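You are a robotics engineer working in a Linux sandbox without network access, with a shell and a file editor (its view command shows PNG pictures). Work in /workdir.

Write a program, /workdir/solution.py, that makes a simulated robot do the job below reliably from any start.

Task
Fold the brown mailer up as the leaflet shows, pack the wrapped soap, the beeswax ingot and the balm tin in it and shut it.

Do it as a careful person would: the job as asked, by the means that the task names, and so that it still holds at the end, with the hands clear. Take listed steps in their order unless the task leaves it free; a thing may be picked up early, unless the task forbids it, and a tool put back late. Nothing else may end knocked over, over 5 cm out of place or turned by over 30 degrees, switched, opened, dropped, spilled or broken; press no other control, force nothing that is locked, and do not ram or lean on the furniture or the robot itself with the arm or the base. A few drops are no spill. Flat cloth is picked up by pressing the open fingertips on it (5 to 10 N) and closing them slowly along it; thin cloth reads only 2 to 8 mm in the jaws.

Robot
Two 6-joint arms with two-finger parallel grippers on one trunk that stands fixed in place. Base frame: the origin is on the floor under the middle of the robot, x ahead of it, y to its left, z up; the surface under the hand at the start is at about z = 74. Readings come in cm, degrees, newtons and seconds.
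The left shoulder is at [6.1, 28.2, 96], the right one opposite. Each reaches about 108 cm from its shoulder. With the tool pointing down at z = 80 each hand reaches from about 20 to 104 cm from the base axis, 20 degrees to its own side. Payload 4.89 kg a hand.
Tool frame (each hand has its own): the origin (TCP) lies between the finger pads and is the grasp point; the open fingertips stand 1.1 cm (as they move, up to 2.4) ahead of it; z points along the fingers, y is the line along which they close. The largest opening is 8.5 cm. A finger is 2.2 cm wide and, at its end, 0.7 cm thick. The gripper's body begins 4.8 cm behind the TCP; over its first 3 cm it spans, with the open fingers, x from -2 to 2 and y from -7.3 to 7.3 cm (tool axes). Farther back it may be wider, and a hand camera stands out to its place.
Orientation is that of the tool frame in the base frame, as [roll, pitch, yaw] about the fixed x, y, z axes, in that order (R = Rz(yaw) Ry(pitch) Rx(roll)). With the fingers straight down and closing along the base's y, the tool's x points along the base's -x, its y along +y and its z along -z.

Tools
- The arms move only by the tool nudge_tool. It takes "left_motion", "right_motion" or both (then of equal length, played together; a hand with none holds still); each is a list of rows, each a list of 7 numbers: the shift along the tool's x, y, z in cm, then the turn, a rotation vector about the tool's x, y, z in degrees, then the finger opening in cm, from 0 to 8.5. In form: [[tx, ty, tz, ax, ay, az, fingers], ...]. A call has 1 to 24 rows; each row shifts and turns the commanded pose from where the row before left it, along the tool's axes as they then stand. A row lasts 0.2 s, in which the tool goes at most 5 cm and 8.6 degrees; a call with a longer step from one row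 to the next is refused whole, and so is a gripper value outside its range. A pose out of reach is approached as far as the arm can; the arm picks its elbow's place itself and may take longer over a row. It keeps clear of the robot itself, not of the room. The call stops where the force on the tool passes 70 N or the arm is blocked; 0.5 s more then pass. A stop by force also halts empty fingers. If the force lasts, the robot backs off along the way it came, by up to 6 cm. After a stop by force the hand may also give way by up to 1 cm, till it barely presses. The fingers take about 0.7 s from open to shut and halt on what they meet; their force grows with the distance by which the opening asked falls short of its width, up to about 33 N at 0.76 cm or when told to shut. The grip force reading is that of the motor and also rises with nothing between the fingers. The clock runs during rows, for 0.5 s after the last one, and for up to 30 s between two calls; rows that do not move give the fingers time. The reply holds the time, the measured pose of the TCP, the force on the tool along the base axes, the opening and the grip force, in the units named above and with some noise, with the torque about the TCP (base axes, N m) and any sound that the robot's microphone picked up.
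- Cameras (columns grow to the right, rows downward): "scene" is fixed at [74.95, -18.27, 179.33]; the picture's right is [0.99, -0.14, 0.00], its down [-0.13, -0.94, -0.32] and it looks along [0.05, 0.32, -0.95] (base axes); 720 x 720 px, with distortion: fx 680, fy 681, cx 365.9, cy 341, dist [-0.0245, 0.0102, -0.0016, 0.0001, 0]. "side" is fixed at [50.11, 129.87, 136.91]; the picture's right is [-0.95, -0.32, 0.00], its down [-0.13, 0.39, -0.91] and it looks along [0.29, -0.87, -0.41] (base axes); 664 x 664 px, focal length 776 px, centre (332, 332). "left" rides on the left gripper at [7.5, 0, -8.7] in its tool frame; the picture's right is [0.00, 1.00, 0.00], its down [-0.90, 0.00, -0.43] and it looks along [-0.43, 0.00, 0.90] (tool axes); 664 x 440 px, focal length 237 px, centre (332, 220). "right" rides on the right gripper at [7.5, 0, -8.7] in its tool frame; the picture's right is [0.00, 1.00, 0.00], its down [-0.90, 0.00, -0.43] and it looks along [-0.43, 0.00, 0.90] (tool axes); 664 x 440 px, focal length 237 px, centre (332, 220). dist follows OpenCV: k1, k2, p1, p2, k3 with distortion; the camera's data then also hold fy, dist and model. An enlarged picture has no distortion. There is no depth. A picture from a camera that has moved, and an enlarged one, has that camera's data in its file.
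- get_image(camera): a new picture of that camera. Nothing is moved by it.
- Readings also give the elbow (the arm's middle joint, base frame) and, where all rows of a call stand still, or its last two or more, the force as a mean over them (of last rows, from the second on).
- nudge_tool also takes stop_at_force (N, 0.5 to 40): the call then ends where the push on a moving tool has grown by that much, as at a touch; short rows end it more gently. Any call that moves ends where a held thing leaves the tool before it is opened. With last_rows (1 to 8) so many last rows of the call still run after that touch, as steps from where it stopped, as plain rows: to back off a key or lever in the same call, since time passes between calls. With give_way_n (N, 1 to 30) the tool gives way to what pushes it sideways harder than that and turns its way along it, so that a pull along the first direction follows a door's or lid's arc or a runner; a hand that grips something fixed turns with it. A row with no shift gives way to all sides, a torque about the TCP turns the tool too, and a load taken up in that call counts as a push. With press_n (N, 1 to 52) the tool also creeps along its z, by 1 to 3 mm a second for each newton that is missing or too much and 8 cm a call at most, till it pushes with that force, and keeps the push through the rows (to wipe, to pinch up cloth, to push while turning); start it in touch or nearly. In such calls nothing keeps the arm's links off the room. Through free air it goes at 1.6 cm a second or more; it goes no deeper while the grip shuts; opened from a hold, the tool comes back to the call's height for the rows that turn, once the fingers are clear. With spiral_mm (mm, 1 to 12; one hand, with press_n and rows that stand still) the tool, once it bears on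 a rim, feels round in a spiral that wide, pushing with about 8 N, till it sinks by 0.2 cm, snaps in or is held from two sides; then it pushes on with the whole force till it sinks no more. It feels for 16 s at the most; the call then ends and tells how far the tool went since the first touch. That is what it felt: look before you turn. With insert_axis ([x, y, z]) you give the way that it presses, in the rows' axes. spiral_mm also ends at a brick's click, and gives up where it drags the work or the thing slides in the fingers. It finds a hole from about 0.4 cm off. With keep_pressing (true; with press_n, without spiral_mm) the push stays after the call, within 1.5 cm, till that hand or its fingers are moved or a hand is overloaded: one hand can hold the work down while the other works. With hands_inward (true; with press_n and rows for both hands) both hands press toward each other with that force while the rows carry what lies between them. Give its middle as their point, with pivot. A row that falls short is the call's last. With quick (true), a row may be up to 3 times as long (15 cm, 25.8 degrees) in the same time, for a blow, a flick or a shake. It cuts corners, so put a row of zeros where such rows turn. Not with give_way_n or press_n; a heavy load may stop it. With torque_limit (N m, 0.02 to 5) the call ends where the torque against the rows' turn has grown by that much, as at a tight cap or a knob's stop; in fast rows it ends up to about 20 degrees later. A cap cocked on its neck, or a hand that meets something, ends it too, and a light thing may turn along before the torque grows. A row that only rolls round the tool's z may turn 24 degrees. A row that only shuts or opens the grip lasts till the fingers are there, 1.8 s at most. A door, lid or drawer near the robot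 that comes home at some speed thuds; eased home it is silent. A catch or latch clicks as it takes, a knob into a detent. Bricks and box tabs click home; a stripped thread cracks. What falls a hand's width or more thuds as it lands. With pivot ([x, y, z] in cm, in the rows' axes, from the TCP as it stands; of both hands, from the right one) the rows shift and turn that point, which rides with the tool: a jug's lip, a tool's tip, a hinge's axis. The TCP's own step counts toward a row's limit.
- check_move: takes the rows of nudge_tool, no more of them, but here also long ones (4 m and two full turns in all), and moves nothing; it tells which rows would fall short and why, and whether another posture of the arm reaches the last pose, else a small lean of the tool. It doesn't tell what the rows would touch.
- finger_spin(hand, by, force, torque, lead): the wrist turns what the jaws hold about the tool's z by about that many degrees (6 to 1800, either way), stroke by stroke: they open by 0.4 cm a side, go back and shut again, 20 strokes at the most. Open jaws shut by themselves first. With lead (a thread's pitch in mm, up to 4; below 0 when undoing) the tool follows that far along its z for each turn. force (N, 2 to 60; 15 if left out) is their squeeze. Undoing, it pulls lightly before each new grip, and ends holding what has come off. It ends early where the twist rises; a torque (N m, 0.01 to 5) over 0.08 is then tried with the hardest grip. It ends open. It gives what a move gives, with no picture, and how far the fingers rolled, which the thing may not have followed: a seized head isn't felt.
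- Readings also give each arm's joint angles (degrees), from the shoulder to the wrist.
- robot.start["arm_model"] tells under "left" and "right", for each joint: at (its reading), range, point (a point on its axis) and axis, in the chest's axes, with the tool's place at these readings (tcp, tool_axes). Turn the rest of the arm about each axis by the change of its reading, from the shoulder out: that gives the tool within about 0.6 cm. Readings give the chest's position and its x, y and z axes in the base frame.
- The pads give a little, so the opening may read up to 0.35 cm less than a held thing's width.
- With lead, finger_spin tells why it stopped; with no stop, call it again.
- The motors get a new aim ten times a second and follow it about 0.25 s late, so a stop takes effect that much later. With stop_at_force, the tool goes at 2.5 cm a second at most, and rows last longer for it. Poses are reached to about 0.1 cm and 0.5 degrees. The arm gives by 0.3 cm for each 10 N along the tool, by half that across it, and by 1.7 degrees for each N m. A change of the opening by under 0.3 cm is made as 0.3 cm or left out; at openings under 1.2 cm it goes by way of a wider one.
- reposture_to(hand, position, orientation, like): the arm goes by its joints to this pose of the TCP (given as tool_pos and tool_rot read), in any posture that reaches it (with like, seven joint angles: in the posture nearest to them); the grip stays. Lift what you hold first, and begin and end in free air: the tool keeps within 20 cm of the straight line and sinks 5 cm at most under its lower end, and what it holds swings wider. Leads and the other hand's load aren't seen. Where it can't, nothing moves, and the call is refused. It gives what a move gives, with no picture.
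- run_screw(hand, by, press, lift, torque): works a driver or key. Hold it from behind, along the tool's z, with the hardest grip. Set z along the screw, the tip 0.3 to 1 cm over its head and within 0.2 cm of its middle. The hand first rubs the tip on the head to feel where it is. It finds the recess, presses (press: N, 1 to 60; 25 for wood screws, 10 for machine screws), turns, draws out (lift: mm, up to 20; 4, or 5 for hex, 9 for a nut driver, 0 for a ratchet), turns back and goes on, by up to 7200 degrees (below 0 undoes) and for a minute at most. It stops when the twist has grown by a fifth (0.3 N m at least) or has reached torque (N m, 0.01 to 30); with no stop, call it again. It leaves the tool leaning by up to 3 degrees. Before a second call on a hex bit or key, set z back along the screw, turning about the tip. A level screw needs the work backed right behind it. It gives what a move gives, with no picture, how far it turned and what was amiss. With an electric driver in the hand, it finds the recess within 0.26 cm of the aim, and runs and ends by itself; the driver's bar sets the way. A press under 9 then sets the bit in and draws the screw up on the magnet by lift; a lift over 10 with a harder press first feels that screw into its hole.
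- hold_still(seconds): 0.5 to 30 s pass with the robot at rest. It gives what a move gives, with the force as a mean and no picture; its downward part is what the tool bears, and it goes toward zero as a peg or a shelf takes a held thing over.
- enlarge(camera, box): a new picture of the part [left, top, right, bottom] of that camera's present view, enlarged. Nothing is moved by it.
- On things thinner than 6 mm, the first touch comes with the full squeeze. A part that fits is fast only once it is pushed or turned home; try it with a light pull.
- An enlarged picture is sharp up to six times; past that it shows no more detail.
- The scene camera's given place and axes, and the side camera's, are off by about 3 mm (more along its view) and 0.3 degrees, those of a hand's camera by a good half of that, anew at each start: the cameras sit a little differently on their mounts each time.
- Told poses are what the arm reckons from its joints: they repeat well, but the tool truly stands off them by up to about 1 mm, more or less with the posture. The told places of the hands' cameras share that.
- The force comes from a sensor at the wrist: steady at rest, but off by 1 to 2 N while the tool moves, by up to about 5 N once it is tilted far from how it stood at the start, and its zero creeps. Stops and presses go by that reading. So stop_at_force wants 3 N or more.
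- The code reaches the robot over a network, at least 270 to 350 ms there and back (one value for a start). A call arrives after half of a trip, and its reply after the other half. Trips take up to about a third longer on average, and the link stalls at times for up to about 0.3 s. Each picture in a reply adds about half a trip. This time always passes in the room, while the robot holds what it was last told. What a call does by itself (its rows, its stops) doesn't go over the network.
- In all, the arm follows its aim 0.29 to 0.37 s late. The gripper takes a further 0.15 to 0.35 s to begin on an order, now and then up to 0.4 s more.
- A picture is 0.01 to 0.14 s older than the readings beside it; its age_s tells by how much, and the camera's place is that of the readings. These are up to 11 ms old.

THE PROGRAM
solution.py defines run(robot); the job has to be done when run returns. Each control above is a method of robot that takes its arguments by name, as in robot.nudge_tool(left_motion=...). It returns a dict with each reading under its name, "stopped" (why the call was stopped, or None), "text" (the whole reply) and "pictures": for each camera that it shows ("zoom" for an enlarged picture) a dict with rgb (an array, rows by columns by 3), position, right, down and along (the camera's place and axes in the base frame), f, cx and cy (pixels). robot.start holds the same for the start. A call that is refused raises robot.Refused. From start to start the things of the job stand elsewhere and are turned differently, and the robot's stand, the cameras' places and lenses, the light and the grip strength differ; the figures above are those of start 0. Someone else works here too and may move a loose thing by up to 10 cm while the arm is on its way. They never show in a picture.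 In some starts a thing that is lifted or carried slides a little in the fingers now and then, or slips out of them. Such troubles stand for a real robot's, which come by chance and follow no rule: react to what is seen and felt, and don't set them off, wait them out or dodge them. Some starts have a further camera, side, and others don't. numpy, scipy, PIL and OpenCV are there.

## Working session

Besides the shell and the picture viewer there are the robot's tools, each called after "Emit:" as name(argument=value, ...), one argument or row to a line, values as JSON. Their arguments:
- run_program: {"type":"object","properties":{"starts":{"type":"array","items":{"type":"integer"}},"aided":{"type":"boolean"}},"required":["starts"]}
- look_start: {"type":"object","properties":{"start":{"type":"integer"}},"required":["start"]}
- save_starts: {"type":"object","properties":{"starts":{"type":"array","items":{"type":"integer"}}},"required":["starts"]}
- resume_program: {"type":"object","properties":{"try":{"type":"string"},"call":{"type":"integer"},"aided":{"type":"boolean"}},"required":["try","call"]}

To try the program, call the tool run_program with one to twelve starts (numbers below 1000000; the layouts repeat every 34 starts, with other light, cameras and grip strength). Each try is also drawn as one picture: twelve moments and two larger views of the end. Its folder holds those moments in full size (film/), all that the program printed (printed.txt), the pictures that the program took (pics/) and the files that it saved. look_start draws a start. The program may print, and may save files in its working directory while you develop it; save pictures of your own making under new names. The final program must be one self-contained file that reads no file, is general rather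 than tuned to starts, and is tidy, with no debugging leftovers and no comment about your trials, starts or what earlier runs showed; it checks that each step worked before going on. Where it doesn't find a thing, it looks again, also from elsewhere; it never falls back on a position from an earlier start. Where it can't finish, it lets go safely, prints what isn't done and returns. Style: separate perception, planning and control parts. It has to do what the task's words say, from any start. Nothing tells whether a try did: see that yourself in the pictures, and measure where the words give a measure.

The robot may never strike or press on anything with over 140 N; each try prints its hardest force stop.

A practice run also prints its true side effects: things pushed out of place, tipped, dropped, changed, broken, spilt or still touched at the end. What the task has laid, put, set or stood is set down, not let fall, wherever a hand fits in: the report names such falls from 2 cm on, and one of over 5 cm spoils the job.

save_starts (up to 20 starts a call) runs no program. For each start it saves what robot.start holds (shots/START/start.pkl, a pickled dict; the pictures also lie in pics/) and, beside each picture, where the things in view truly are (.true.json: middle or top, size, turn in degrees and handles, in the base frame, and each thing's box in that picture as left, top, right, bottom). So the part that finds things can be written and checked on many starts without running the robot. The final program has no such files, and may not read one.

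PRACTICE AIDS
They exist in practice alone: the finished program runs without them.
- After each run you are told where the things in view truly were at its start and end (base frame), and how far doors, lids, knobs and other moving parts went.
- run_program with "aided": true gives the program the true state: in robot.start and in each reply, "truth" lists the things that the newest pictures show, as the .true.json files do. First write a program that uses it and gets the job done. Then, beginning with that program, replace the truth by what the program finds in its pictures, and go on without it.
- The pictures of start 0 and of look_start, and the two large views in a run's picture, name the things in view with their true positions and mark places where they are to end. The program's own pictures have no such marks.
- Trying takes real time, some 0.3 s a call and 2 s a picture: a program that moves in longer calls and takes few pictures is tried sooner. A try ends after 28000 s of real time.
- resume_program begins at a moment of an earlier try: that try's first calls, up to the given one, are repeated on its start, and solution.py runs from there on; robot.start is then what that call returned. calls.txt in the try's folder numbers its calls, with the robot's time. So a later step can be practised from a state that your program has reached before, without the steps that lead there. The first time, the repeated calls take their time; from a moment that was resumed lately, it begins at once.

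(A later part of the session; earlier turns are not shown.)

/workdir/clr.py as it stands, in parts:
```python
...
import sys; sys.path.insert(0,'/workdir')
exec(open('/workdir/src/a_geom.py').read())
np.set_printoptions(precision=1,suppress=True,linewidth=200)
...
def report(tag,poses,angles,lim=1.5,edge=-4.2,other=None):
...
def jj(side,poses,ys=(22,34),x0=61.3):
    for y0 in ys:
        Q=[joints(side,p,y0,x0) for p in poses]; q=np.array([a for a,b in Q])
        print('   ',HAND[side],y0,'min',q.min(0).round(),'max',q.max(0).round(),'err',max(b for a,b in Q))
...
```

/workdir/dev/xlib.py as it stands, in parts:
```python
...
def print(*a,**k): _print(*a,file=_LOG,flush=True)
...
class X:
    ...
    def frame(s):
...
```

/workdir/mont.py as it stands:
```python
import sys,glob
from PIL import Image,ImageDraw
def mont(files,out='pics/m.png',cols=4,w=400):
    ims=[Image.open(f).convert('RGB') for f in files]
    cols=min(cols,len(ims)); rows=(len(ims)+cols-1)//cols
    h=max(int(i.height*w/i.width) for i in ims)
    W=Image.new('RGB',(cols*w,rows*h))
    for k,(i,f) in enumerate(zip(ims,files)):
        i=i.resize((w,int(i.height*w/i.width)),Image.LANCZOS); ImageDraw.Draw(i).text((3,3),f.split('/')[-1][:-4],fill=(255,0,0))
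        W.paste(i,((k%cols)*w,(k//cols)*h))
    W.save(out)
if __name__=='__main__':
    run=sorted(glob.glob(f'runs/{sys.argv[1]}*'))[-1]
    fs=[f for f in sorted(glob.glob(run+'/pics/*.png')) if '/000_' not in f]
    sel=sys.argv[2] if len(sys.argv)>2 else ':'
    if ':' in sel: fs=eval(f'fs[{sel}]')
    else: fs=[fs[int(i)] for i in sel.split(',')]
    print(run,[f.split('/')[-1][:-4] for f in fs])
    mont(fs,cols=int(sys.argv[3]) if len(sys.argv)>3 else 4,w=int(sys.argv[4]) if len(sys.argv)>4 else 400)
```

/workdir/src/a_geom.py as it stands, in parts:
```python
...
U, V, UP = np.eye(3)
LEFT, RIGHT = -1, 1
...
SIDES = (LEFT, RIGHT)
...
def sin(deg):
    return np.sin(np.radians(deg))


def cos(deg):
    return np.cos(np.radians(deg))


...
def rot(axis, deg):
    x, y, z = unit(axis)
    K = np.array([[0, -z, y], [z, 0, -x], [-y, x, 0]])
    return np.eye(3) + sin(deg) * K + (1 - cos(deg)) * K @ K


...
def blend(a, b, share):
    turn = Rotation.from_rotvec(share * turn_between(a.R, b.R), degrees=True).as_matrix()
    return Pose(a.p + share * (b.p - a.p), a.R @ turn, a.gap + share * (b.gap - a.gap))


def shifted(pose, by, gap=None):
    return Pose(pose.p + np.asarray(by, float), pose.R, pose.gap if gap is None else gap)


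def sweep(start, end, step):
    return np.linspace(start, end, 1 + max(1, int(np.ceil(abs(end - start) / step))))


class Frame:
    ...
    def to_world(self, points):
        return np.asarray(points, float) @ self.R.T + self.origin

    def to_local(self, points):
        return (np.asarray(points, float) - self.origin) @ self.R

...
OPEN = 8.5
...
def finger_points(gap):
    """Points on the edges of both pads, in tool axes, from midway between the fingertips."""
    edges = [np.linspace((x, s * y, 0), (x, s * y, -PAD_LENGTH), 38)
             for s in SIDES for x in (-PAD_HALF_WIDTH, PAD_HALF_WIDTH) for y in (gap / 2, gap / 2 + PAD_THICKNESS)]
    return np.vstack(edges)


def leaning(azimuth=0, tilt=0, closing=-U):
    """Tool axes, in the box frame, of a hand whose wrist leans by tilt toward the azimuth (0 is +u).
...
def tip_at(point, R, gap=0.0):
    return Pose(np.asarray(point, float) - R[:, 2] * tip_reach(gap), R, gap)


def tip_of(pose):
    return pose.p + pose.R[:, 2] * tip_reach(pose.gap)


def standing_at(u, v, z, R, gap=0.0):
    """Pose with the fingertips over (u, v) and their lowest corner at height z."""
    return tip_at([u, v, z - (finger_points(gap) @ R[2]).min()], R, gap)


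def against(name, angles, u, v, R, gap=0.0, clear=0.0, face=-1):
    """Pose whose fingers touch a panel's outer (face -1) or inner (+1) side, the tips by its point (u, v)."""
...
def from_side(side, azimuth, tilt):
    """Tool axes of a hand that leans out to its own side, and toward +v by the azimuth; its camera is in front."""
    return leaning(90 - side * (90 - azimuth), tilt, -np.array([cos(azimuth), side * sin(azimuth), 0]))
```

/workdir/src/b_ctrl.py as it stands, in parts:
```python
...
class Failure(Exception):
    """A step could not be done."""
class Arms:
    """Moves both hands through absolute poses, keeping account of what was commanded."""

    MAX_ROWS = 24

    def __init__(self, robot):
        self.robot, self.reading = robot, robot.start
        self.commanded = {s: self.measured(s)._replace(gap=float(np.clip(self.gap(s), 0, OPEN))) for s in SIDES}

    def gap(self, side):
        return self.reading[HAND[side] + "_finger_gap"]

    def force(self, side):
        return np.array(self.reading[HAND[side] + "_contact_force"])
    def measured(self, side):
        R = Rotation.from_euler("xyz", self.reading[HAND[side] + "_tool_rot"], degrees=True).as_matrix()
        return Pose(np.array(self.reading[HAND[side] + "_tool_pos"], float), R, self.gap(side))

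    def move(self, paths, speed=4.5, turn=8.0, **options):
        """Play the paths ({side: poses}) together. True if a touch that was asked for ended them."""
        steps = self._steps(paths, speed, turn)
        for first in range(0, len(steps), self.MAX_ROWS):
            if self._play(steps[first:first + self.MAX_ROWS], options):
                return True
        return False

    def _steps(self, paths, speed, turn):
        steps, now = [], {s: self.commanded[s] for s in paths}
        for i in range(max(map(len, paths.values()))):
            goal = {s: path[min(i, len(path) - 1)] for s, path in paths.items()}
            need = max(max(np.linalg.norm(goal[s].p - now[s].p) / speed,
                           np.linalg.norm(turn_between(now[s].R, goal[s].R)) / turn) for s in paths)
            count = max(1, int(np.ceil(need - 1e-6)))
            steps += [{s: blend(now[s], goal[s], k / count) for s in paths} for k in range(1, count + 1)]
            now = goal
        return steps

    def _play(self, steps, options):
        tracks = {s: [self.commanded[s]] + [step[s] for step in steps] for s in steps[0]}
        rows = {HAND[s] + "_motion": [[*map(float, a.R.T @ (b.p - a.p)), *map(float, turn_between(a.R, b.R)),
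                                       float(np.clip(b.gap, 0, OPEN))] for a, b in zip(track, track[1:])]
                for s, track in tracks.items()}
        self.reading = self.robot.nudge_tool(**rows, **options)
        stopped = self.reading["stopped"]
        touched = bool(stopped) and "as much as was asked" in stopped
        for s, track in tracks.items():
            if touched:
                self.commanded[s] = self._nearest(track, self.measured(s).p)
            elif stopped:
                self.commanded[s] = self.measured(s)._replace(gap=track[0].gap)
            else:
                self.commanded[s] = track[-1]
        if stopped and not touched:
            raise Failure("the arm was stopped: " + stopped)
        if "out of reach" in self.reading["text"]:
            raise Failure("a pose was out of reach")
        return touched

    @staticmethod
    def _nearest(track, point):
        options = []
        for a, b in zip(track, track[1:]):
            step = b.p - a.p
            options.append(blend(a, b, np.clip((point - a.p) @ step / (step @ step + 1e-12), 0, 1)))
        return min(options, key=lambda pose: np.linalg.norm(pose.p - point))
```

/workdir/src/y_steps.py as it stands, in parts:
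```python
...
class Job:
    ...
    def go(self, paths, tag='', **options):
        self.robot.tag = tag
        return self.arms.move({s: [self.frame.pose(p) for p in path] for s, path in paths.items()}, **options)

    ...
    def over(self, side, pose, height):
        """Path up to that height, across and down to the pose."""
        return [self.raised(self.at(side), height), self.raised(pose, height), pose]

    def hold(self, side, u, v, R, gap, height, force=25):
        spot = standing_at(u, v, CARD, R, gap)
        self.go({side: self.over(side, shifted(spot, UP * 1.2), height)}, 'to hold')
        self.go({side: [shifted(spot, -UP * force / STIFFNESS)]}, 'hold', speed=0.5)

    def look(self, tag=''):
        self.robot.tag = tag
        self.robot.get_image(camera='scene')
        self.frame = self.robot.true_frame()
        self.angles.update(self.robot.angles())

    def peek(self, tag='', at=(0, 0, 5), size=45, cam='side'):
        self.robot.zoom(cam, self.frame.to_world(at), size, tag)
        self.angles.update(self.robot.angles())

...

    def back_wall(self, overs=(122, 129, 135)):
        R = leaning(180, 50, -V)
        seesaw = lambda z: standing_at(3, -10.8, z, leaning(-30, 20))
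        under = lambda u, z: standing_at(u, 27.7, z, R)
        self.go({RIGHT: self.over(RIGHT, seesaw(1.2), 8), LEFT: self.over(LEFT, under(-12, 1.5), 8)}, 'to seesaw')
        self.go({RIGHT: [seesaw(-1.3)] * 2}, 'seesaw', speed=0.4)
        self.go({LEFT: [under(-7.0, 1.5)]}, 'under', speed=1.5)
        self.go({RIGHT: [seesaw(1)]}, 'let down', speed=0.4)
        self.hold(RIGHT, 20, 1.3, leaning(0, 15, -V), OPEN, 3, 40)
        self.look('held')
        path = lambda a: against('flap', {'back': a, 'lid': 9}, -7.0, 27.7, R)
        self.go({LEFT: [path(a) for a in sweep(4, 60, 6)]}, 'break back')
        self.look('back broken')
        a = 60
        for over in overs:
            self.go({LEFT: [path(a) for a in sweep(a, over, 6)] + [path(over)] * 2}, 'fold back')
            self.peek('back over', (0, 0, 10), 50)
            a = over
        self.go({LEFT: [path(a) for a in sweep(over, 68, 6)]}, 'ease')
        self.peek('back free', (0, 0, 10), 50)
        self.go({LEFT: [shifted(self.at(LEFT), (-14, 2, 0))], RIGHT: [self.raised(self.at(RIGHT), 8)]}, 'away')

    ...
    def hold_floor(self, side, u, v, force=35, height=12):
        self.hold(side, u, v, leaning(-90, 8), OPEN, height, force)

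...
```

```bash
cd /workdir && python3 - <<'E'
s=open('src/b_ctrl.py').read()
a=s.index('    def move('); b=s.index('    def _steps(')
s=s[:a]+'''    def move(self, paths, speed=4.5, turn=8.0, **options):
        """Play the paths ({side: poses}) together. True if a touch that was asked for ended them."""
        steps = self._steps(paths, speed, turn)
        while steps:
            stopped = self._play(steps[:self.MAX_ROWS], options)
            if not stopped:
                steps = steps[self.MAX_ROWS:]
            elif self.TOUCH in stopped:
                return True
            elif self.GRIP_EMPTY in stopped:
                # Fingers that were pressed apart on the card spring together as they lift: go on from here.
                row = int(re.search(r"row (\\d+)", stopped).group(1))
                rest = steps[min(row, len(steps)) - 1:]
                steps = self._steps({s: [step[s] for step in rest] for s in paths}, speed, turn)
            else:
                raise Failure("the arm was stopped: " + stopped)
        return False

'''+s[b:]
s=s.replace('''    MAX_ROWS = 24
''','''    MAX_ROWS = 24
    TOUCH, GRIP_EMPTY = "as much as was asked", "held thing left the tool"
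''')
a=s.index('        touched = bool(stopped)'); b=s.index('    @staticmethod')
s=s[:a]+'''        for s, track in tracks.items():
            if not stopped:
                self.commanded[s] = track[-1]
            elif self.TOUCH in stopped:
                self.commanded[s] = self._nearest(track, self.measured(s).p)
            else:
                self.commanded[s] = self.measured(s)._replace(gap=track[0].gap)
        if "out of reach" in self.reading["text"]:
            raise Failure("a pose was out of reach")
        return stopped

'''+s[b:]
open('src/b_ctrl.py','w').write(s)
s=open('src/a_geom.py').read()
s='import re\n'+s
open('src/a_geom.py','w').write(s)
s=open('src/y_steps.py').read()
s=s.replace("overs=(122, 129, 135)","overs=(128, 134, 138)")
s=s.replace("""        self.hold(RIGHT, 20, 1.3, leaning(0, 15, -V), OPEN, 3, 40)
""","""        self.hold(RIGHT, 2, 1, leaning(-45, 20), 0, 3)
""")
s=s.replace("""        self.go({LEFT: [path(a) for a in sweep(4, 60, 6)]}, 'break back')
        self.look('back broken')
        a = 60
""","""        self.go({LEFT: [path(a) for a in [*sweep(4, 75, 6), *sweep(69, 25, 7)]]}, 'break back')
        self.look('back broken')
        self.hold(RIGHT, 20, 1.3, leaning(0, 15, -V), OPEN, 3, 35)
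        self.look('held')
        a = 25
""")
open('src/y_steps.py','w').write(s)
E
./mk e9
```

```text
(no output)
```

Emit:
run_program(
  starts=[33],
  aided=true,
)

```text
start 33: the program ran to its end; ended at 158 s after 72 calls; force stops 0; side effects: none; picture: runs/018_start33/film.png
truly, at the start (base frame, cm): brown mailer middle [73.3, 28.8, 74.1], turned -97.0 degrees; wrapped soap middle [89.6, -13.8, 75.8], turned -15.0 degrees; brown mailer inside top [73.7, 28.8, 74.3], turned -97.0 degrees; beeswax ingot middle [87.5, -21.7, 75.7], turned -15.0 degrees; balm tin middle [85.5, -29.7, 75.7], turned -15.0 degrees; brown mailer front wall middle [63.6, 30.0, 74.1], turned to 0.0 degrees (shut 90.0, open 0.0); brown mailer right front ear middle [62.2, 17.2, 74.1], turned to -0.0 degrees (shut 90.0, open 0.0); brown mailer right outer wall middle [71.7, 15.2, 74.1], turned to 0.0 degrees (shut 90.0, open 0.0); brown mailer right wall top middle [71.3, 11.5, 74.1], turned to 0.0 degrees (shut 90.0, open 0.0); brown mailer back wall middle [83.0, 27.7, 74.1], turned to -0.0 degrees (shut 90.0, open 0.0); brown mailer right inner wall middle [70.8, 7.8, 74.1], turned to 0.0 degrees (shut 90.0, open 0.0); brown mailer left front ear middle [65.2, 42.8, 74.1], turned to -0.0 degrees (shut 90.0, open 0.0); brown mailer right back ear middle [81.4, 14.9, 74.1], turned to 0.0 degrees (shut 90.0, open 0.0); brown mailer left outer wall middle [74.9, 42.5, 74.1], turned to 0.0 degrees (shut 90.0, open 0.0); brown mailer left wall top middle [75.3, 46.2, 74.1], turned to 0.0 degrees (shut 90.0, open 0.0); brown mailer left back ear middle [84.4, 40.5, 74.1], turned to 0.0 degrees (shut 90.0, open 0.0)
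truly, at the end (base frame, cm): brown mailer middle [61.8, 22.0, 74.1], turned -90.0 degrees; wrapped soap middle [89.6, -13.8, 75.8], turned -15.0 degrees; brown mailer inside top [62.2, 22.0, 74.3], turned -90.0 degrees; beeswax ingot middle [87.5, -21.7, 75.7], turned -15.0 degrees; balm tin middle [85.5, -29.7, 75.7], turned -15.0 degrees; brown mailer right inner wall middle [61.7, 0.9, 74.1], turned to 0.6 degrees (shut 90.0, open 0.0); brown mailer right wall top middle [61.7, 4.6, 74.2], turned to -0.7 degrees (shut 90.0, open 0.0); brown mailer right outer wall middle [61.7, 8.3, 74.2], turned to 0.1 degrees (shut 90.0, open 0.0); brown mailer right back ear middle [66.8, 11.3, 78.2], turned to 75.6 degrees (shut 90.0, open 0.0); brown mailer right lid wing middle [72.9, 10.2, 86.4], turned to 0.0 degrees (shut 90.0, open 0.0); brown mailer right front ear middle [56.7, 11.4, 78.2], turned to 76.0 degrees (shut 90.0, open 0.0); brown mailer left inner wall middle [62.0, 43.2, 74.2], turned to -0.2 degrees (shut 90.0, open 0.0); brown mailer left front ear middle [56.9, 32.7, 78.2], turned to 77.6 degrees (shut 90.0, open 0.0); brown mailer left wall top middle [62.0, 39.5, 74.2], turned to -0.1 degrees (shut 90.0, open 0.0); brown mailer left outer wall middle [62.0, 35.8, 74.2], turned to 0.1 degrees (shut 90.0, open 0.0); brown mailer left back ear middle [66.9, 32.7, 78.2], turned to 75.2 degrees (shut 90.0, open 0.0)
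truly, parts that move: brown mailer front wall turns from 90 (shut) to 0 (open) degrees: 0 at the start, -2 to 135.5 on the way, 68 at the end; brown mailer right front ear turns from 90 (shut) to 0 (open) degrees: -0 at the start, -2.1 to 141.4 on the way, 76 at the end; brown mailer right outer wall turns from 90 (shut) to 0 (open) degrees: 0 at the start, 0 to 0.1 on the way, 0.1 at the end; brown mailer right wall top turns from 90 (shut) to 0 (open) degrees: 0 at the start, -0.7 to 0 on the way, -0.7 at the end; brown mailer back wall turns from 90 (shut) to 0 (open) degrees: -0 at the start, -0.9 to 74.4 on the way, 68.5 at the end; brown mailer right inner wall turns from 90 (shut) to 0 (open) degrees: 0 at the start, 0 to 0.8 on the way, 0.6 at the end; brown mailer left front ear turns from 90 (shut) to 0 (open) degrees: -0 at the start, -2.1 to 140.6 on the way, 77.6 at the end; brown mailer right back ear turns from 90 (shut) to 0 (open) degrees: 0 at the start, -2.3 to 140.8 on the way, 75.6 at the end
```

```bash
cd /workdir && ./lg 018 +11 200 | grep 'LOOK\|fold\|FAIL\|stop'
```

```text
[13] held LOOK scene ([60.8, 21.9, 74.1], -91.0, 0) back=8.1 front=-1.6 lid=5.8
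[15] back broken LOOK scene ([60.9, 21.9, 74.1], -92.0, 0) back=30.2 flap=1.5 front=-1.6 lid=1.0
[18] held LOOK scene ([60.9, 21.9, 74.2], -92.0, 0) flap=1.5 lid=0.9 back=30.0
[19] fold back t=49.0 | l [-7.04 -7.57 16.25] F[0.2 0.6 0.3] g0.0 p-25 | r [19.94 1.47 0.43] F[ 2.4 -4.6 29.5] g8.6 p22
[20] back over LOOK side ([60.9, 21.9, 74.2], -92.0, 0) Rinner=0.8 Rtop=-0.7 Rbear=-1.3 flap=1.5 lid=6.6
[21] fold back t=51.2 | l [-7.03 -9.17 14.71] F[-0.5 1. 0.1] g0.0 p-26 | r [19.94 1.47 0.43] F[ 2.6 -4.6 29.5] g8.6 p22
[22] back over LOOK side ([60.9, 21.9, 74.2], -92.0, 0) Rinner=0.8 Rtop=-0.7 Rbear=-1.3 flap=1.5 lid=7.0 front=-1.5
[23] fold back t=53.4 | l [ -6.99 -10.12 13.57] F[0.2 1.1 0.6] g0.0 p-26 | r [19.94 1.47 0.43] F[ 2.1 -4.4 29.3] g8.6 p22
[24] back over LOOK side ([60.9, 21.9, 74.2], -92.0, 0) Rinner=0.8 Rtop=-0.7 Rbear=-2.3 flap=1.5 lid=10.7 front=-1.5
[26] back free LOOK side ([60.9, 21.9, 74.2], -92.0, 0) Rinner=0.8 Rtop=-0.7 flap=1.5 Rbear=-1.2 lid=1.2 Lbear=-1.2 back=74.4
[28] back done LOOK scene ([60.9, 21.9, 74.1], -92.0, 0) Rinner=0.7 Rtop=-0.7 Rbear=-1.2 back=74.4 lid=1.2 Lbear=-1.2 flap=1.5
[33] front broken LOOK scene ([61.6, 22.0, 74.1], -91.0, 0) front=40.0 Lbear=-1.2 back=73.0 lid=1.0
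[34] fold front 143 t=77.6 | l [-7.35 0.6 0.58] F[ 3.6 -4. 32.4] g0.0 p-20 | r [ 2.77 -2.82 3.99] F[ 1.6 -3.2 3.2] g0.0 p36
[35] front over LOOK side ([61.8, 22.0, 74.1], -90.0, 0) front=135.5 Lfear=-2.1 Lbear=-1.2 Rfear=-2.1 back=73.0 Rbear=-1.2
[37] front free LOOK side ([61.8, 22.0, 74.1], -90.0, 0) front=72.6 Lbear=-1.2 Lfear=-1.3 Rfear=-1.3 back=73.0 lid=1.0
[39] front done LOOK scene ([61.8, 22.0, 74.1], -90.0, 0) Lfear=-1.3 Lbear=-1.2 Rfear=-1.3 Rtop=-0.7 front=72.6
[43] held LOOK scene ([61.8, 22.0, 74.1], -90.0, 0) front=72.6 back=72.9 Rfear=-1.3 Rbear=-1.2 lid=1.0 Lfear=-1.3 Rtop=-0.7 Lbear=-1.2
[45] fold ear t=101.0 | l [-6.89 -3.93 3.84] F[-1.2 0.7 -0.9] g0.0 p-23 | r [1.95 0. 0.31] F[ 4.3 -5.6 26.3] g8.57 p40
[46] ear over LOOK side ([61.8, 22.0, 74.1], -90.0, 0) Lfear=140.6 front=68.3 back=72.9 Lbear=-1.2 Rfear=-1.3 Rbear=-1.2 lid=1.0
[48] ear free LOOK side ([61.8, 22.0, 74.1], -90.0, 0) front=67.4 back=72.9 Lfear=77.7 Rfear=-1.3 Rbear=-1.2 lid=1.0 Rtop=-0.7
[50] fold ear t=113.0 | l [-6.69 4.17 3.94] F[1.1 0.3 0.8] g0.0 p-24 | r [1.92 0. 0.33] F[ 2.4 -3.3 25.6] g8.6 p40
[51] ear over LOOK side ([61.8, 22.0, 74.1], -90.0, 0) Lbear=140.1 front=67.4 back=69.4 Lfear=77.6 Rfear=-1.2 Rbear=-1.2 lid=1.0
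[53] ear free LOOK side ([61.8, 22.0, 74.1], -90.0, 0) front=67.4 back=68.2 Lbear=75.2 Rfear=-1.2 Rbear=-1.2 Lfear=77.6
[58] held LOOK scene ([61.8, 22.0, 74.1], -90.0, 0) front=67.4 back=68.2 Lfear=77.6 Lbear=75.2 Rfear=-1.2 lid=0.8 Rbear=-1.2
[60] fold ear t=137.0 | l [-1.9 -0.03 0.36] F[-1.1 -5.7 33.5] g8.57 p5 | r [ 6.77 -3.99 3.96] F[1.4 1.8 0.1] g0.0 p20
[61] ear over LOOK side ([61.8, 22.0, 74.1], -90.0, 0) Rfear=141.2 front=68.4 back=68.2 Lfear=77.6 Lbear=75.2 Rtop=-0.7 Rbear=-1.2
[63] ear free LOOK side ([61.8, 22.0, 74.1], -90.0, 0) front=68.0 back=68.2 Lfear=77.6 Rtop=-0.7 Lbear=75.2 Rfear=76.1 lid=0.8
[65] fold ear t=148.9 | l [-1.93 0. 0.38] F[-0.1 -4.6 33.7] g8.6 p5 | r [6.68 4.14 3.94] F[1.7 0.4 1.7] g0.0 p25
[66] ear over LOOK side ([61.8, 22.0, 74.1], -90.0, 0) Rbear=140.7 front=68.0 back=69.4 Rfear=76.0 Lfear=77.6 Lbear=75.2 Rtop=-0.7 lid=0.8
[68] ear free LOOK side ([61.9, 22.0, 74.1], -90.0, 0) front=68.0 back=68.5 Rtop=-0.7 Lfear=77.6 Lbear=75.2 Rbear=75.7 Rfear=76.0
[71] end LOOK scene ([61.8, 22.0, 74.1], -90.0, 0) Rtop=-0.7 Rbear=75.6 Rfear=76.0 Lfear=77.6 Lbear=75.2
[72] end LOOK side ([61.8, 22.0, 74.1], -90.0, 0) Rtop=-0.7 Rbear=75.6 Rfear=76.0 Lfear=77.6 Lbear=75.2
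```

```bash
cd /workdir && ./lg 018 +28 200 | head -8; cat > /tmp/side.py <<'E'
exec(open('/workdir/clr.py').read())
base={'front':68,'back':68,**{(e,s):76 for e in ('front ear','back ear') for s in SIDES}}
edge=-4.8
for s in SIDES:
  for az0 in (-35,-50,-65):
    def lift(a):
        R=from_side(s,np.interp(a,(15,70),(az0,-12)),np.interp(a,(0,60,95),(62,62,45)))
        v0=edge-.35-finger_points(0).dot(from_side(s,az0,62)[1]).max()
        return against(('outer',s),{('outer',s):a},s*15.3,np.interp(a,(22,60),(v0,-2)),R)
    an=sweep(-8,92,8); A=[{**base,('outer',s):a} for a in an]; P=[lift(a) for a in an]
    H=standing_at(-s*2,0,.3,leaning(-90,8),8.5)
    report(f'{s} {az0}',P,A,other=H,lim=2,edge=edge); jj(s,P[::3],x0=60.7); print(tip_of(P[0]),tip_of(P[1]))
E
python3 /tmp/side.py
```

```text
/workdir/runs/018_start33
[28] back done LOOK scene ([60.9, 21.9, 74.1], -92.0, 0) Rinner=0.7 Rtop=-0.7 Rbear=-1.2 back=74.4 lid=1.2 Lbear=-1.2 flap=1.5
[29] under front t=65.7 | l [-22.04 -1.98 13.97] F[-0.3 0.3 -0.4] g0.0 p-29 | r [ 2.76 -10.87 -4.33] F[0.9 0.5 0.8] g0.0 p43
[30] to hold t=68.0 | l [-7.44 1. 1.93] F[-0.6 0.1 0. ] g0.0 p-20
[31] hold t=69.9 | l [-7.45 1.01 0.6 ] F[ 3.1 -6.9 32.5] g0.0 p-20
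[32] break front t=72.8 | l [-7.46 1.03 0.61] F[ 3.4 -6.6 32.9] g0.0 p-20 | r [ 2.81 -11.13 2.98] F[ 0.4 -1.2 -3.3] g0.0 p43
[33] front broken LOOK scene ([61.6, 22.0, 74.1], -91.0, 0) front=40.0 Lbear=-1.2 back=73.0 lid=1.0
[34] fold front 143 t=77.6 | l [-7.35 0.6 0.58] F[ 3.6 -4. 32.4] g0.0 p-20 | r [ 2.77 -2.82 3.99] F[ 1.6 -3.2 3.2] g0.0 p36
-1 -35 pad-Louter -0.1@4; link-Linner -0.1@6; pad-Ltop -0.1@1; pad-Lfront ear -0.1@13; link-Ltop -0.1@6; pad-Linner -0.1@4; link-Louter 0.0@0; pad-table 0.3@0; body-Linner 0.5@7; link-Lfront ear 0.5@13; link-table 1.5@0; hand-other 4.9@13
    left 22 min [-43.  27. 124. 125.  29. -36.] max [-29.  46. 142. 173.  43. -17.] err 0.0
    left 34 min [-55.  29. 113. 106.  34. -50.] max [-40.  41. 131. 140.  47. -37.] err 0.0
[-15.   -6.2  -2.6] [-15.3  -6.2  -1.5]
-1 -50 link-Linner -0.1@7; pad-Louter -0.1@3; pad-Lfront ear -0.1@13; pad-Ltop -0.1@4; link-Louter -0.1@6; link-Ltop -0.1@6; pad-Linner 0.3@5; pad-table 0.3@0; link-Lfront ear 0.5@13; body-Linner 0.6@7; link-table 1.7@5; hand-other 4.9@13
    left 22 min [-43.  27. 124. 129.  29. -33.] max [-29.  60. 148. 219.  43.  15.] err 0.0
    left 34 min [-57.  29. 115. 109.  29. -48.] max [-40.  47. 142. 176.  47. -14.] err 0.0
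[-15.   -6.1  -2.3] [-15.3  -6.1  -1.5]
-1 -65 pad-Louter -0.1@1; link-Linner -0.1@5; pad-Lfront ear -0.1@13; link-Louter -0.1@5; link-Ltop -0.1@5; pad-Ltop 0.1@6; pad-table 0.3@0; pad-Linner 0.3@6; link-Lfront ear 0.5@13; body-Linner 0.5@8; link-table 1.6@5; hand-other 4.9@13
    left 22 min [-41.  27. 124. 132.  28. -30.] max [-29.  72. 148. 256.  43.  46.] err 0.0
    left 34 min [-57.  29. 115. 112.  29. -46.] max [-40.  61. 147. 222.  47.  18.] err 0.0
[-15.   -5.9  -2.2] [-15.3  -5.9  -1.3]
1 -35 pad-Router -0.1@4; link-Rinner -0.1@6; pad-Rtop -0.1@1; pad-Rfront ear -0.1@13; link-Rtop -0.1@6; pad-Rinner -0.1@4; link-Router 0.0@0; pad-table 0.3@0; body-Rinner 0.5@7; link-Rfront ear 0.5@13; link-table 1.5@0; hand-other 4.9@13
    right 22 min [ 17.  46. 107. 186.  42.  45.] max [ 23.  64. 118. 237.  62.  74.] err 0.0
    right 34 min [ 28.  53.  92. 184.  51.  55.] max [ 36.  66. 103. 227.  73.  81.] err 0.0
[15.  -6.2 -2.6] [15.3 -6.2 -1.5]
1 -50 link-Rinner -0.1@7; pad-Router -0.1@3; pad-Rfront ear -0.1@13; pad-Rtop -0.1@4; link-Router -0.1@6; link-Rtop -0.1@6; pad-Rinner 0.2@4; pad-table 0.3@0; link-Rfront ear 0.5@13; body-Rinner 0.6@7; link-table 1.7@5; hand-other 4.9@13
    right 22 min [ 17.  46. 107. 186.  44.  45.] max [ 31.  64. 117. 241.  82.  86.] err 0.0
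    right 34 min [ 29.  53.  92. 184.  53.  55.] max [ 42.  66. 102. 227.  92.  91.] err 0.0
[15.  -6.1 -2.3] [15.3 -6.1 -1.5]
1 -65 pad-Router -0.1@1; link-Rinner -0.1@5; pad-Rfront ear -0.1@13; link-Router -0.1@5; link-Rtop -0.1@5; pad-Rtop 0.1@6; pad-table 0.3@0; pad-Rinner 0.3@6; link-Rfront ear 0.5@13; body-Rinner 0.5@8; link-table 1.6@5; hand-other 4.9@13
    right 22 min [ 18.  46. 107. 186.  47.  45.] max [ 39.  64. 117. 237. 102.  96.] err 0.0
    right 34 min [ 29.  53.  92. 184.  56.  55.] max [ 48.  67. 101. 223. 110. 101.] err 0.0
[15.  -5.9 -2.2] [15.3 -5.9 -1.3]
```

```bash
cd /workdir && cat > /tmp/fw.py <<'E'
exec(open('/workdir/clr.py').read())
for R,nm in ((leaning(-40,55),'old'),(from_side(RIGHT,-50,60),'fs50'),(from_side(RIGHT,-60,55),'fs60'),(leaning(-55,55,-V),'camlow'),(leaning(-55,55,rot(UP,-55)@V),'camtop')):
  for u in (2.8,):
    path = lambda a: against('front', {'front': a}, u, -11.6, R)
    st=path(-12)
    report(nm+' approach',[blend(shifted(st,(0,-3.5,0)),st,k) for k in np.linspace(0,1,8)],{'back':74},edge=-3.7)
    an=sweep(-1,143,8)
    report(nm+' fold',[path(a) for a in an],[{'back':74,'front':a} for a in an],edge=-3.7)
    jj(RIGHT,[st]+[path(a) for a in an[::4]],x0=60.7)
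E
python3 /tmp/fw.py
```

```text
old approach link-front -0.1@6; body-Rfront ear -0.0@6; link-Rfront ear 0.4@7; body-front 0.5@7; pad-front 1.2@6
old fold link-front -0.1@1; pad-front -0.1@0; link-Rfront ear 0.2@0; body-Rfront ear 0.9@0
    right 22 min [ 37.  51. 102. 210.  79.  27.] max [ 42.  63. 109. 223.  84.  30.] err 0.0
    right 34 min [ 45.  58.  83. 198.  86.  32.] max [ 51.  68.  90. 209.  91.  35.] err 0.0
fs50 approach link-front -0.1@6; pad-front 1.2@6
fs50 fold link-front -0.1@0; pad-front -0.1@0
    right 22 min [ 41.  55. 101. 217.  91.  90.] max [ 47.  66. 107. 228.  96.  93.] err 0.0
    right 34 min [ 49.  61.  81. 204.  98.  95.] max [ 54.  70.  87. 213. 102.  97.] err 0.0
fs60 approach link-front -0.1@7; pad-front 1.2@6
fs60 fold link-front -0.1@1; pad-front -0.1@0
    right 22 min [ 45.  52.  99. 207. 102.  98.] max [ 50.  63. 105. 218. 107. 102.] err 0.0
    right 34 min [ 52.  60.  78. 193. 108. 103.] max [ 57.  69.  84. 201. 112. 106.] err 0.0
camlow approach link-front -0.1@5; body-Rfront ear 0.9@7; pad-front 1.3@7; body-front 1.3@7
camlow fold link-front -0.1@0; pad-front -0.1@1
    right 22 min [ 43.  52. 100. 209.  96. -35.] max [ 48.  64. 106. 220. 101. -31.] err 0.0
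    right 34 min [ 50.  59.  80. 195. 102. -30.] max [ 56.  69.  86. 204. 107. -27.] err 0.0
camtop approach link-Rfront ear -0.1@7; link-front -0.1@6; body-front 1.3@7; pad-front 1.3@6; body-Rfront ear 1.4@7
camtop fold pad-front -0.1@0; link-front -0.1@1; link-Rfront ear 0.9@0
    right 22 min [ 43.  52. 100. 209.  96. 184.] max [ 49.  64. 106. 220. 101. 188.] err 0.0
    right 34 min [ 50.  59.  80. 195. 102. 189.] max [ 56.  69.  86. 204. 107. 192.] err 0.0
```

```bash
cd /workdir && cat >> src/y_steps.py <<'E'

    def side_wall(self, s, over=90):
        edge = self.frame.to_local([self.edge, self.frame.to_world([s * 23, 0, 0])[1], 74])[1]
        R0 = from_side(s, -20, 60)
        v0 = edge - 0.3 - (finger_points(0) @ R0[1]).max()
        path = lambda a: against(('inner', s), {('outer', s): a}, s * np.interp(a, (5, 25), (23.0, 22.6)), np.interp(a, (13, 40), (v0, 0)),
                                 from_side(s, np.interp(a, (15, 60), (-20, -12)), np.interp(a, (25, 90), (60, 25))))
        start = path(-4)
        self.go({s: self.over(s, shifted(start, (s * 3.5, -0.5, 0)), 6) + [start]}, 'under strip')
        self.peek('under', (s * 17, 0, 2), 30)
        self.go({s: [path(a) for a in sweep(-4, over, 6)] + [path(over)] * 2}, 'lift strip')
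        self.peek('strip up', (s * 8, 0, 6), 30)

    def astride(self, s, inner, outer, z, lean=12):
        """Open fingers along u, their faces at u = inner and u = outer."""
        return tip_at((s * (inner + outer) / 2, 0, z), leaning(-90, lean), outer - inner)
E
cat > src/e12.py <<'E'
def main(j):
    r=j.robot; j.look('resume'); s=LEFT
    j.go({s: [tip_at((s * 26, -6, 12), from_side(s, -20, 40),0)]}, 'out')
    j.hold_floor(-s,-s*2,0)
    j.side_wall(s)
    arc=lambda b,rad=5.2:(10.4+.65-rad*sin(b),7.1+rad*cos(b))
    P=lambda b:tip_at((s*(arc(b)[0]),0,arc(b)[1]),from_side(s,-12,25))
    for b0,b1 in ((0,20),(20,40),(40,60),(60,80)):
        j.go({s:[P(b) for b in sweep(b0,b1,7)]+[P(b1)]*2},f'push {b1}')
        j.peek('', (s*8,0,6),24)
    j.look()
E
./mk e12
```

```text
(no output)
```

Emit:
resume_program(
  try="018_start33",
  call=72,
  aided=true,
)

```text
start 33: the program ran to its end; ended at 187 s after 18 calls; force stops 0; side effects: order box is still touched; order box left inner is still touched; picture: runs/019_start33/film.png
truly, at the start (base frame, cm): brown mailer middle [73.3, 28.8, 74.1], turned -97.0 degrees; wrapped soap middle [89.6, -13.8, 75.8], turned -15.0 degrees; brown mailer inside top [73.7, 28.8, 74.3], turned -97.0 degrees; beeswax ingot middle [87.5, -21.7, 75.7], turned -15.0 degrees; balm tin middle [85.5, -29.7, 75.7], turned -15.0 degrees; brown mailer front wall middle [63.6, 30.0, 74.1], turned to 0.0 degrees (shut 90.0, open 0.0); brown mailer right front ear middle [62.2, 17.2, 74.1], turned to -0.0 degrees (shut 90.0, open 0.0); brown mailer right outer wall middle [71.7, 15.2, 74.1], turned to 0.0 degrees (shut 90.0, open 0.0); brown mailer right wall top middle [71.3, 11.5, 74.1], turned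 to 0.0 degrees (shut 90.0, open 0.0); brown mailer back wall middle [83.0, 27.7, 74.1], turned to -0.0 degrees (shut 90.0, open 0.0); brown mailer right inner wall middle [70.8, 7.8, 74.1], turned to 0.0 degrees (shut 90.0, open 0.0); brown mailer left front ear middle [65.2, 42.8, 74.1], turned to -0.0 degrees (shut 90.0, open 0.0); brown mailer right back ear middle [81.4, 14.9, 74.1], turned to 0.0 degrees (shut 90.0, open 0.0); brown mailer left outer wall middle [74.9, 42.5, 74.1], turned to 0.0 degrees (shut 90.0, open 0.0); brown mailer left wall top middle [75.3, 46.2, 74.1], turned to 0.0 degrees (shut 90.0, open 0.0); brown mailer left back ear middle [84.4, 40.5, 74.1], turned to 0.0 degrees (shut 90.0, open 0.0)
truly, at the end (base frame, cm): brown mailer middle [64.6, 21.3, 74.1], turned -115.0 degrees; wrapped soap middle [89.6, -13.8, 75.8], turned -15.0 degrees; brown mailer inside top [65.0, 21.1, 74.3], turned -115.0 degrees; beeswax ingot middle [87.5, -21.7, 75.7], turned -15.0 degrees; balm tin middle [85.5, -29.7, 75.7], turned -15.0 degrees; brown mailer front wall middle [57.6, 24.5, 77.2], turned to 66.7 degrees (shut 90.0, open 0.0); brown mailer left inner wall middle [67.2, 26.8, 83.0], turned to 11.4 degrees (shut 90.0, open 0.0); brown mailer left front ear middle [63.6, 31.6, 78.2], turned to 111.9 degrees (shut 90.0, open 0.0); brown mailer left wall top middle [68.5, 29.7, 81.1], turned to 41.7 degrees (shut 90.0, open 0.0); brown mailer right front ear middle [55.5, 13.7, 78.3], turned to 75.6 degrees (shut 90.0, open 0.0); brown mailer back wall middle [71.7, 18.1, 77.3], turned to 66.3 degrees (shut 90.0, open 0.0); brown mailer left outer wall middle [68.8, 30.3, 77.5], turned to 97.0 degrees (shut 90.0, open 0.0); brown mailer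 right back ear middle [64.9, 9.4, 78.3], turned to 75.2 degrees (shut 90.0, open 0.0); brown mailer right outer wall middle [58.9, 8.8, 74.2], turned to 0.1 degrees (shut 90.0, open 0.0); brown mailer left back ear middle [73.1, 27.2, 78.2], turned to 112.0 degrees (shut 90.0, open 0.0); brown mailer right wall top middle [57.4, 5.4, 74.2], turned to -0.6 degrees (shut 90.0, open 0.0)
truly, parts that move: brown mailer front wall turns from 90 (shut) to 0 (open) degrees: 0 at the start, -2 to 135.5 on the way, 66.7 at the end; brown mailer right front ear turns from 90 (shut) to 0 (open) degrees: -0 at the start, -2.1 to 141.4 on the way, 75.6 at the end; brown mailer right outer wall turns from 90 (shut) to 0 (open) degrees: 0 at the start, 0 to 0.1 on the way, 0.1 at the end; brown mailer right wall top turns from 90 (shut) to 0 (open) degrees: 0 at the start, -0.7 to 0 on the way, -0.6 at the end; brown mailer back wall turns from 90 (shut) to 0 (open) degrees: -0 at the start, -0.9 to 74.4 on the way, 66.3 at the end; brown mailer right inner wall turns from 90 (shut) to 0 (open) degrees: 0 at the start, 0 to 0.8 on the way, 0.6 at the end; brown mailer left front ear turns from 90 (shut) to 0 (open) degrees: -0 at the start, -2.1 to 140.6 on the way, 111.9 at the end; brown mailer right back ear turns from 90 (shut) to 0 (open) degrees: 0 at the start, -2.3 to 140.8 on the way, 75.2 at the end
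```

```bash
cd /workdir && ./lg 019 +1 230 ; python3 mont.py 019 -7: 4 480
```

```text
/workdir/runs/019_start33
[1] resume LOOK scene ([61.8, 22.0, 74.1], -90.0, 0) Rtop=-0.7 Rbear=75.6 Rfear=76.0 Lfear=77.6 Lbear=75.2
[2] out t=160.1 | l [-26.01 -5.95 12.04] F[1. 1.1 0. ] g0.0 p-42
[3] to hold t=164.6 | r [ 1.98 -0.06 1.78] F[-0.2 -0. 0.9] g8.51 p40
[4] hold t=166.7 | r [ 1.97 -0.05 0.31] F[ 5.4 -5.1 24.5] g8.57 p40
[5] under strip t=169.9 | l [-22.94 -6.38 -2.22] F[0.6 0.8 0. ] g0.0 p-47 | r [ 1.93 -0.04 0.31] F[ 2.8 -2.3 24.6] g8.57 p40
[6] LOOK side ([61.9, 22.0, 74.1], -90.0, 0) front=68.0 back=68.5 Rfear=76.0 Rbear=75.6 Lfear=77.6 Lbear=75.2 Rtop=-0.7
[7] under LOOK side ([61.9, 22.0, 74.1], -90.0, 0) front=68.0 back=68.5 Rfear=76.0 Rbear=75.6 Lfear=77.6 Lbear=75.1
[8] lift strip t=175.6 | l [-11.34 -0.07 12.53] F[-2.7 -4.3 0. ] g0.0 p-17 | r [2. 0.26 0.08] F[ 0.7 6. 18.1] g8.79 p40
[9] strip up LOOK side ([64.3, 21.5, 74.1], -112.0, 0) front=67.7 Linner=5.6 Rfear=75.6 back=66.5 Ltop=6.5 Lfear=87.9 Rbear=75.2 Louter=86.1 Lbear=87.8
[10] push 20 t=178.1 | l [-9.41 -0.16 12.17] F[-4.6 -7. 3.3] g0.0 p-15 | r [2.02 0.3 0.07] F[ 0.8 7. 17.6] g8.79 p40
[11] LOOK side ([64.6, 21.4, 74.1], -114.0, 0) front=67.7 Linner=8.5 Rfear=75.6 back=66.5 Ltop=9.5 Lfear=96.7 Rbear=75.2 Louter=92.8 Lbear=96.6
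[12] push 40 t=180.7 | l [-7.78 -0.01 11.24] F[-2.8 -3. 2. ] g0.0 p-13 | r [2.02 0.29 0.06] F[ 0.9 6.4 17.5] g8.79 p40
[13] LOOK side ([64.7, 21.3, 74.1], -114.0, 0) front=67.0 Linner=13.3 Ltop=16.3 Lfear=108.9 Rfear=75.6 back=66.3 Rbear=75.2 Louter=97.6 Lbear=108.4
[14] push 60 t=183.3 | l [-6.58 -0.04 9.81] F[-0.6 -0.2 3. ] g0.0 p-12 | r [2.02 0.28 0.06] F[ 1. 6.2 17.5] g8.79 p40
[15] LOOK side ([64.7, 21.3, 74.1], -114.0, 0) front=66.7 Linner=14.9 Lfear=112.2 Ltop=36.2 Rfear=75.6 back=66.3 Louter=97.7 Rbear=75.2 Lbear=112.2
[16] push 80 t=185.9 | l [-6.52 -0. 9.6 ] F[-13.5 -10.7 38. ] g0.0 p-12 | r [2.04 0.27 0.03] F[-0.1 8.8 15.7] g8.79 p40
[17] LOOK side ([64.6, 21.3, 74.1], -115.0, 0) front=66.7 Linner=11.4 Lfear=112.0 Ltop=41.5 Rfear=75.6 back=66.3 Louter=97.0 Rbear=75.2 Lbear=112.0
[18] LOOK scene ([64.6, 21.3, 74.1], -115.0, 0) front=66.7 Linner=11.4 Lfear=111.9 Ltop=41.6 Rfear=75.6 back=66.3 Louter=97.0 Rbear=75.2 Lbear=112.0
runs/019_start33 ['102_zoom', '105_zoom', '107_zoom', '109_zoom', '111_zoom', '114_zoom', '115_scene']
```

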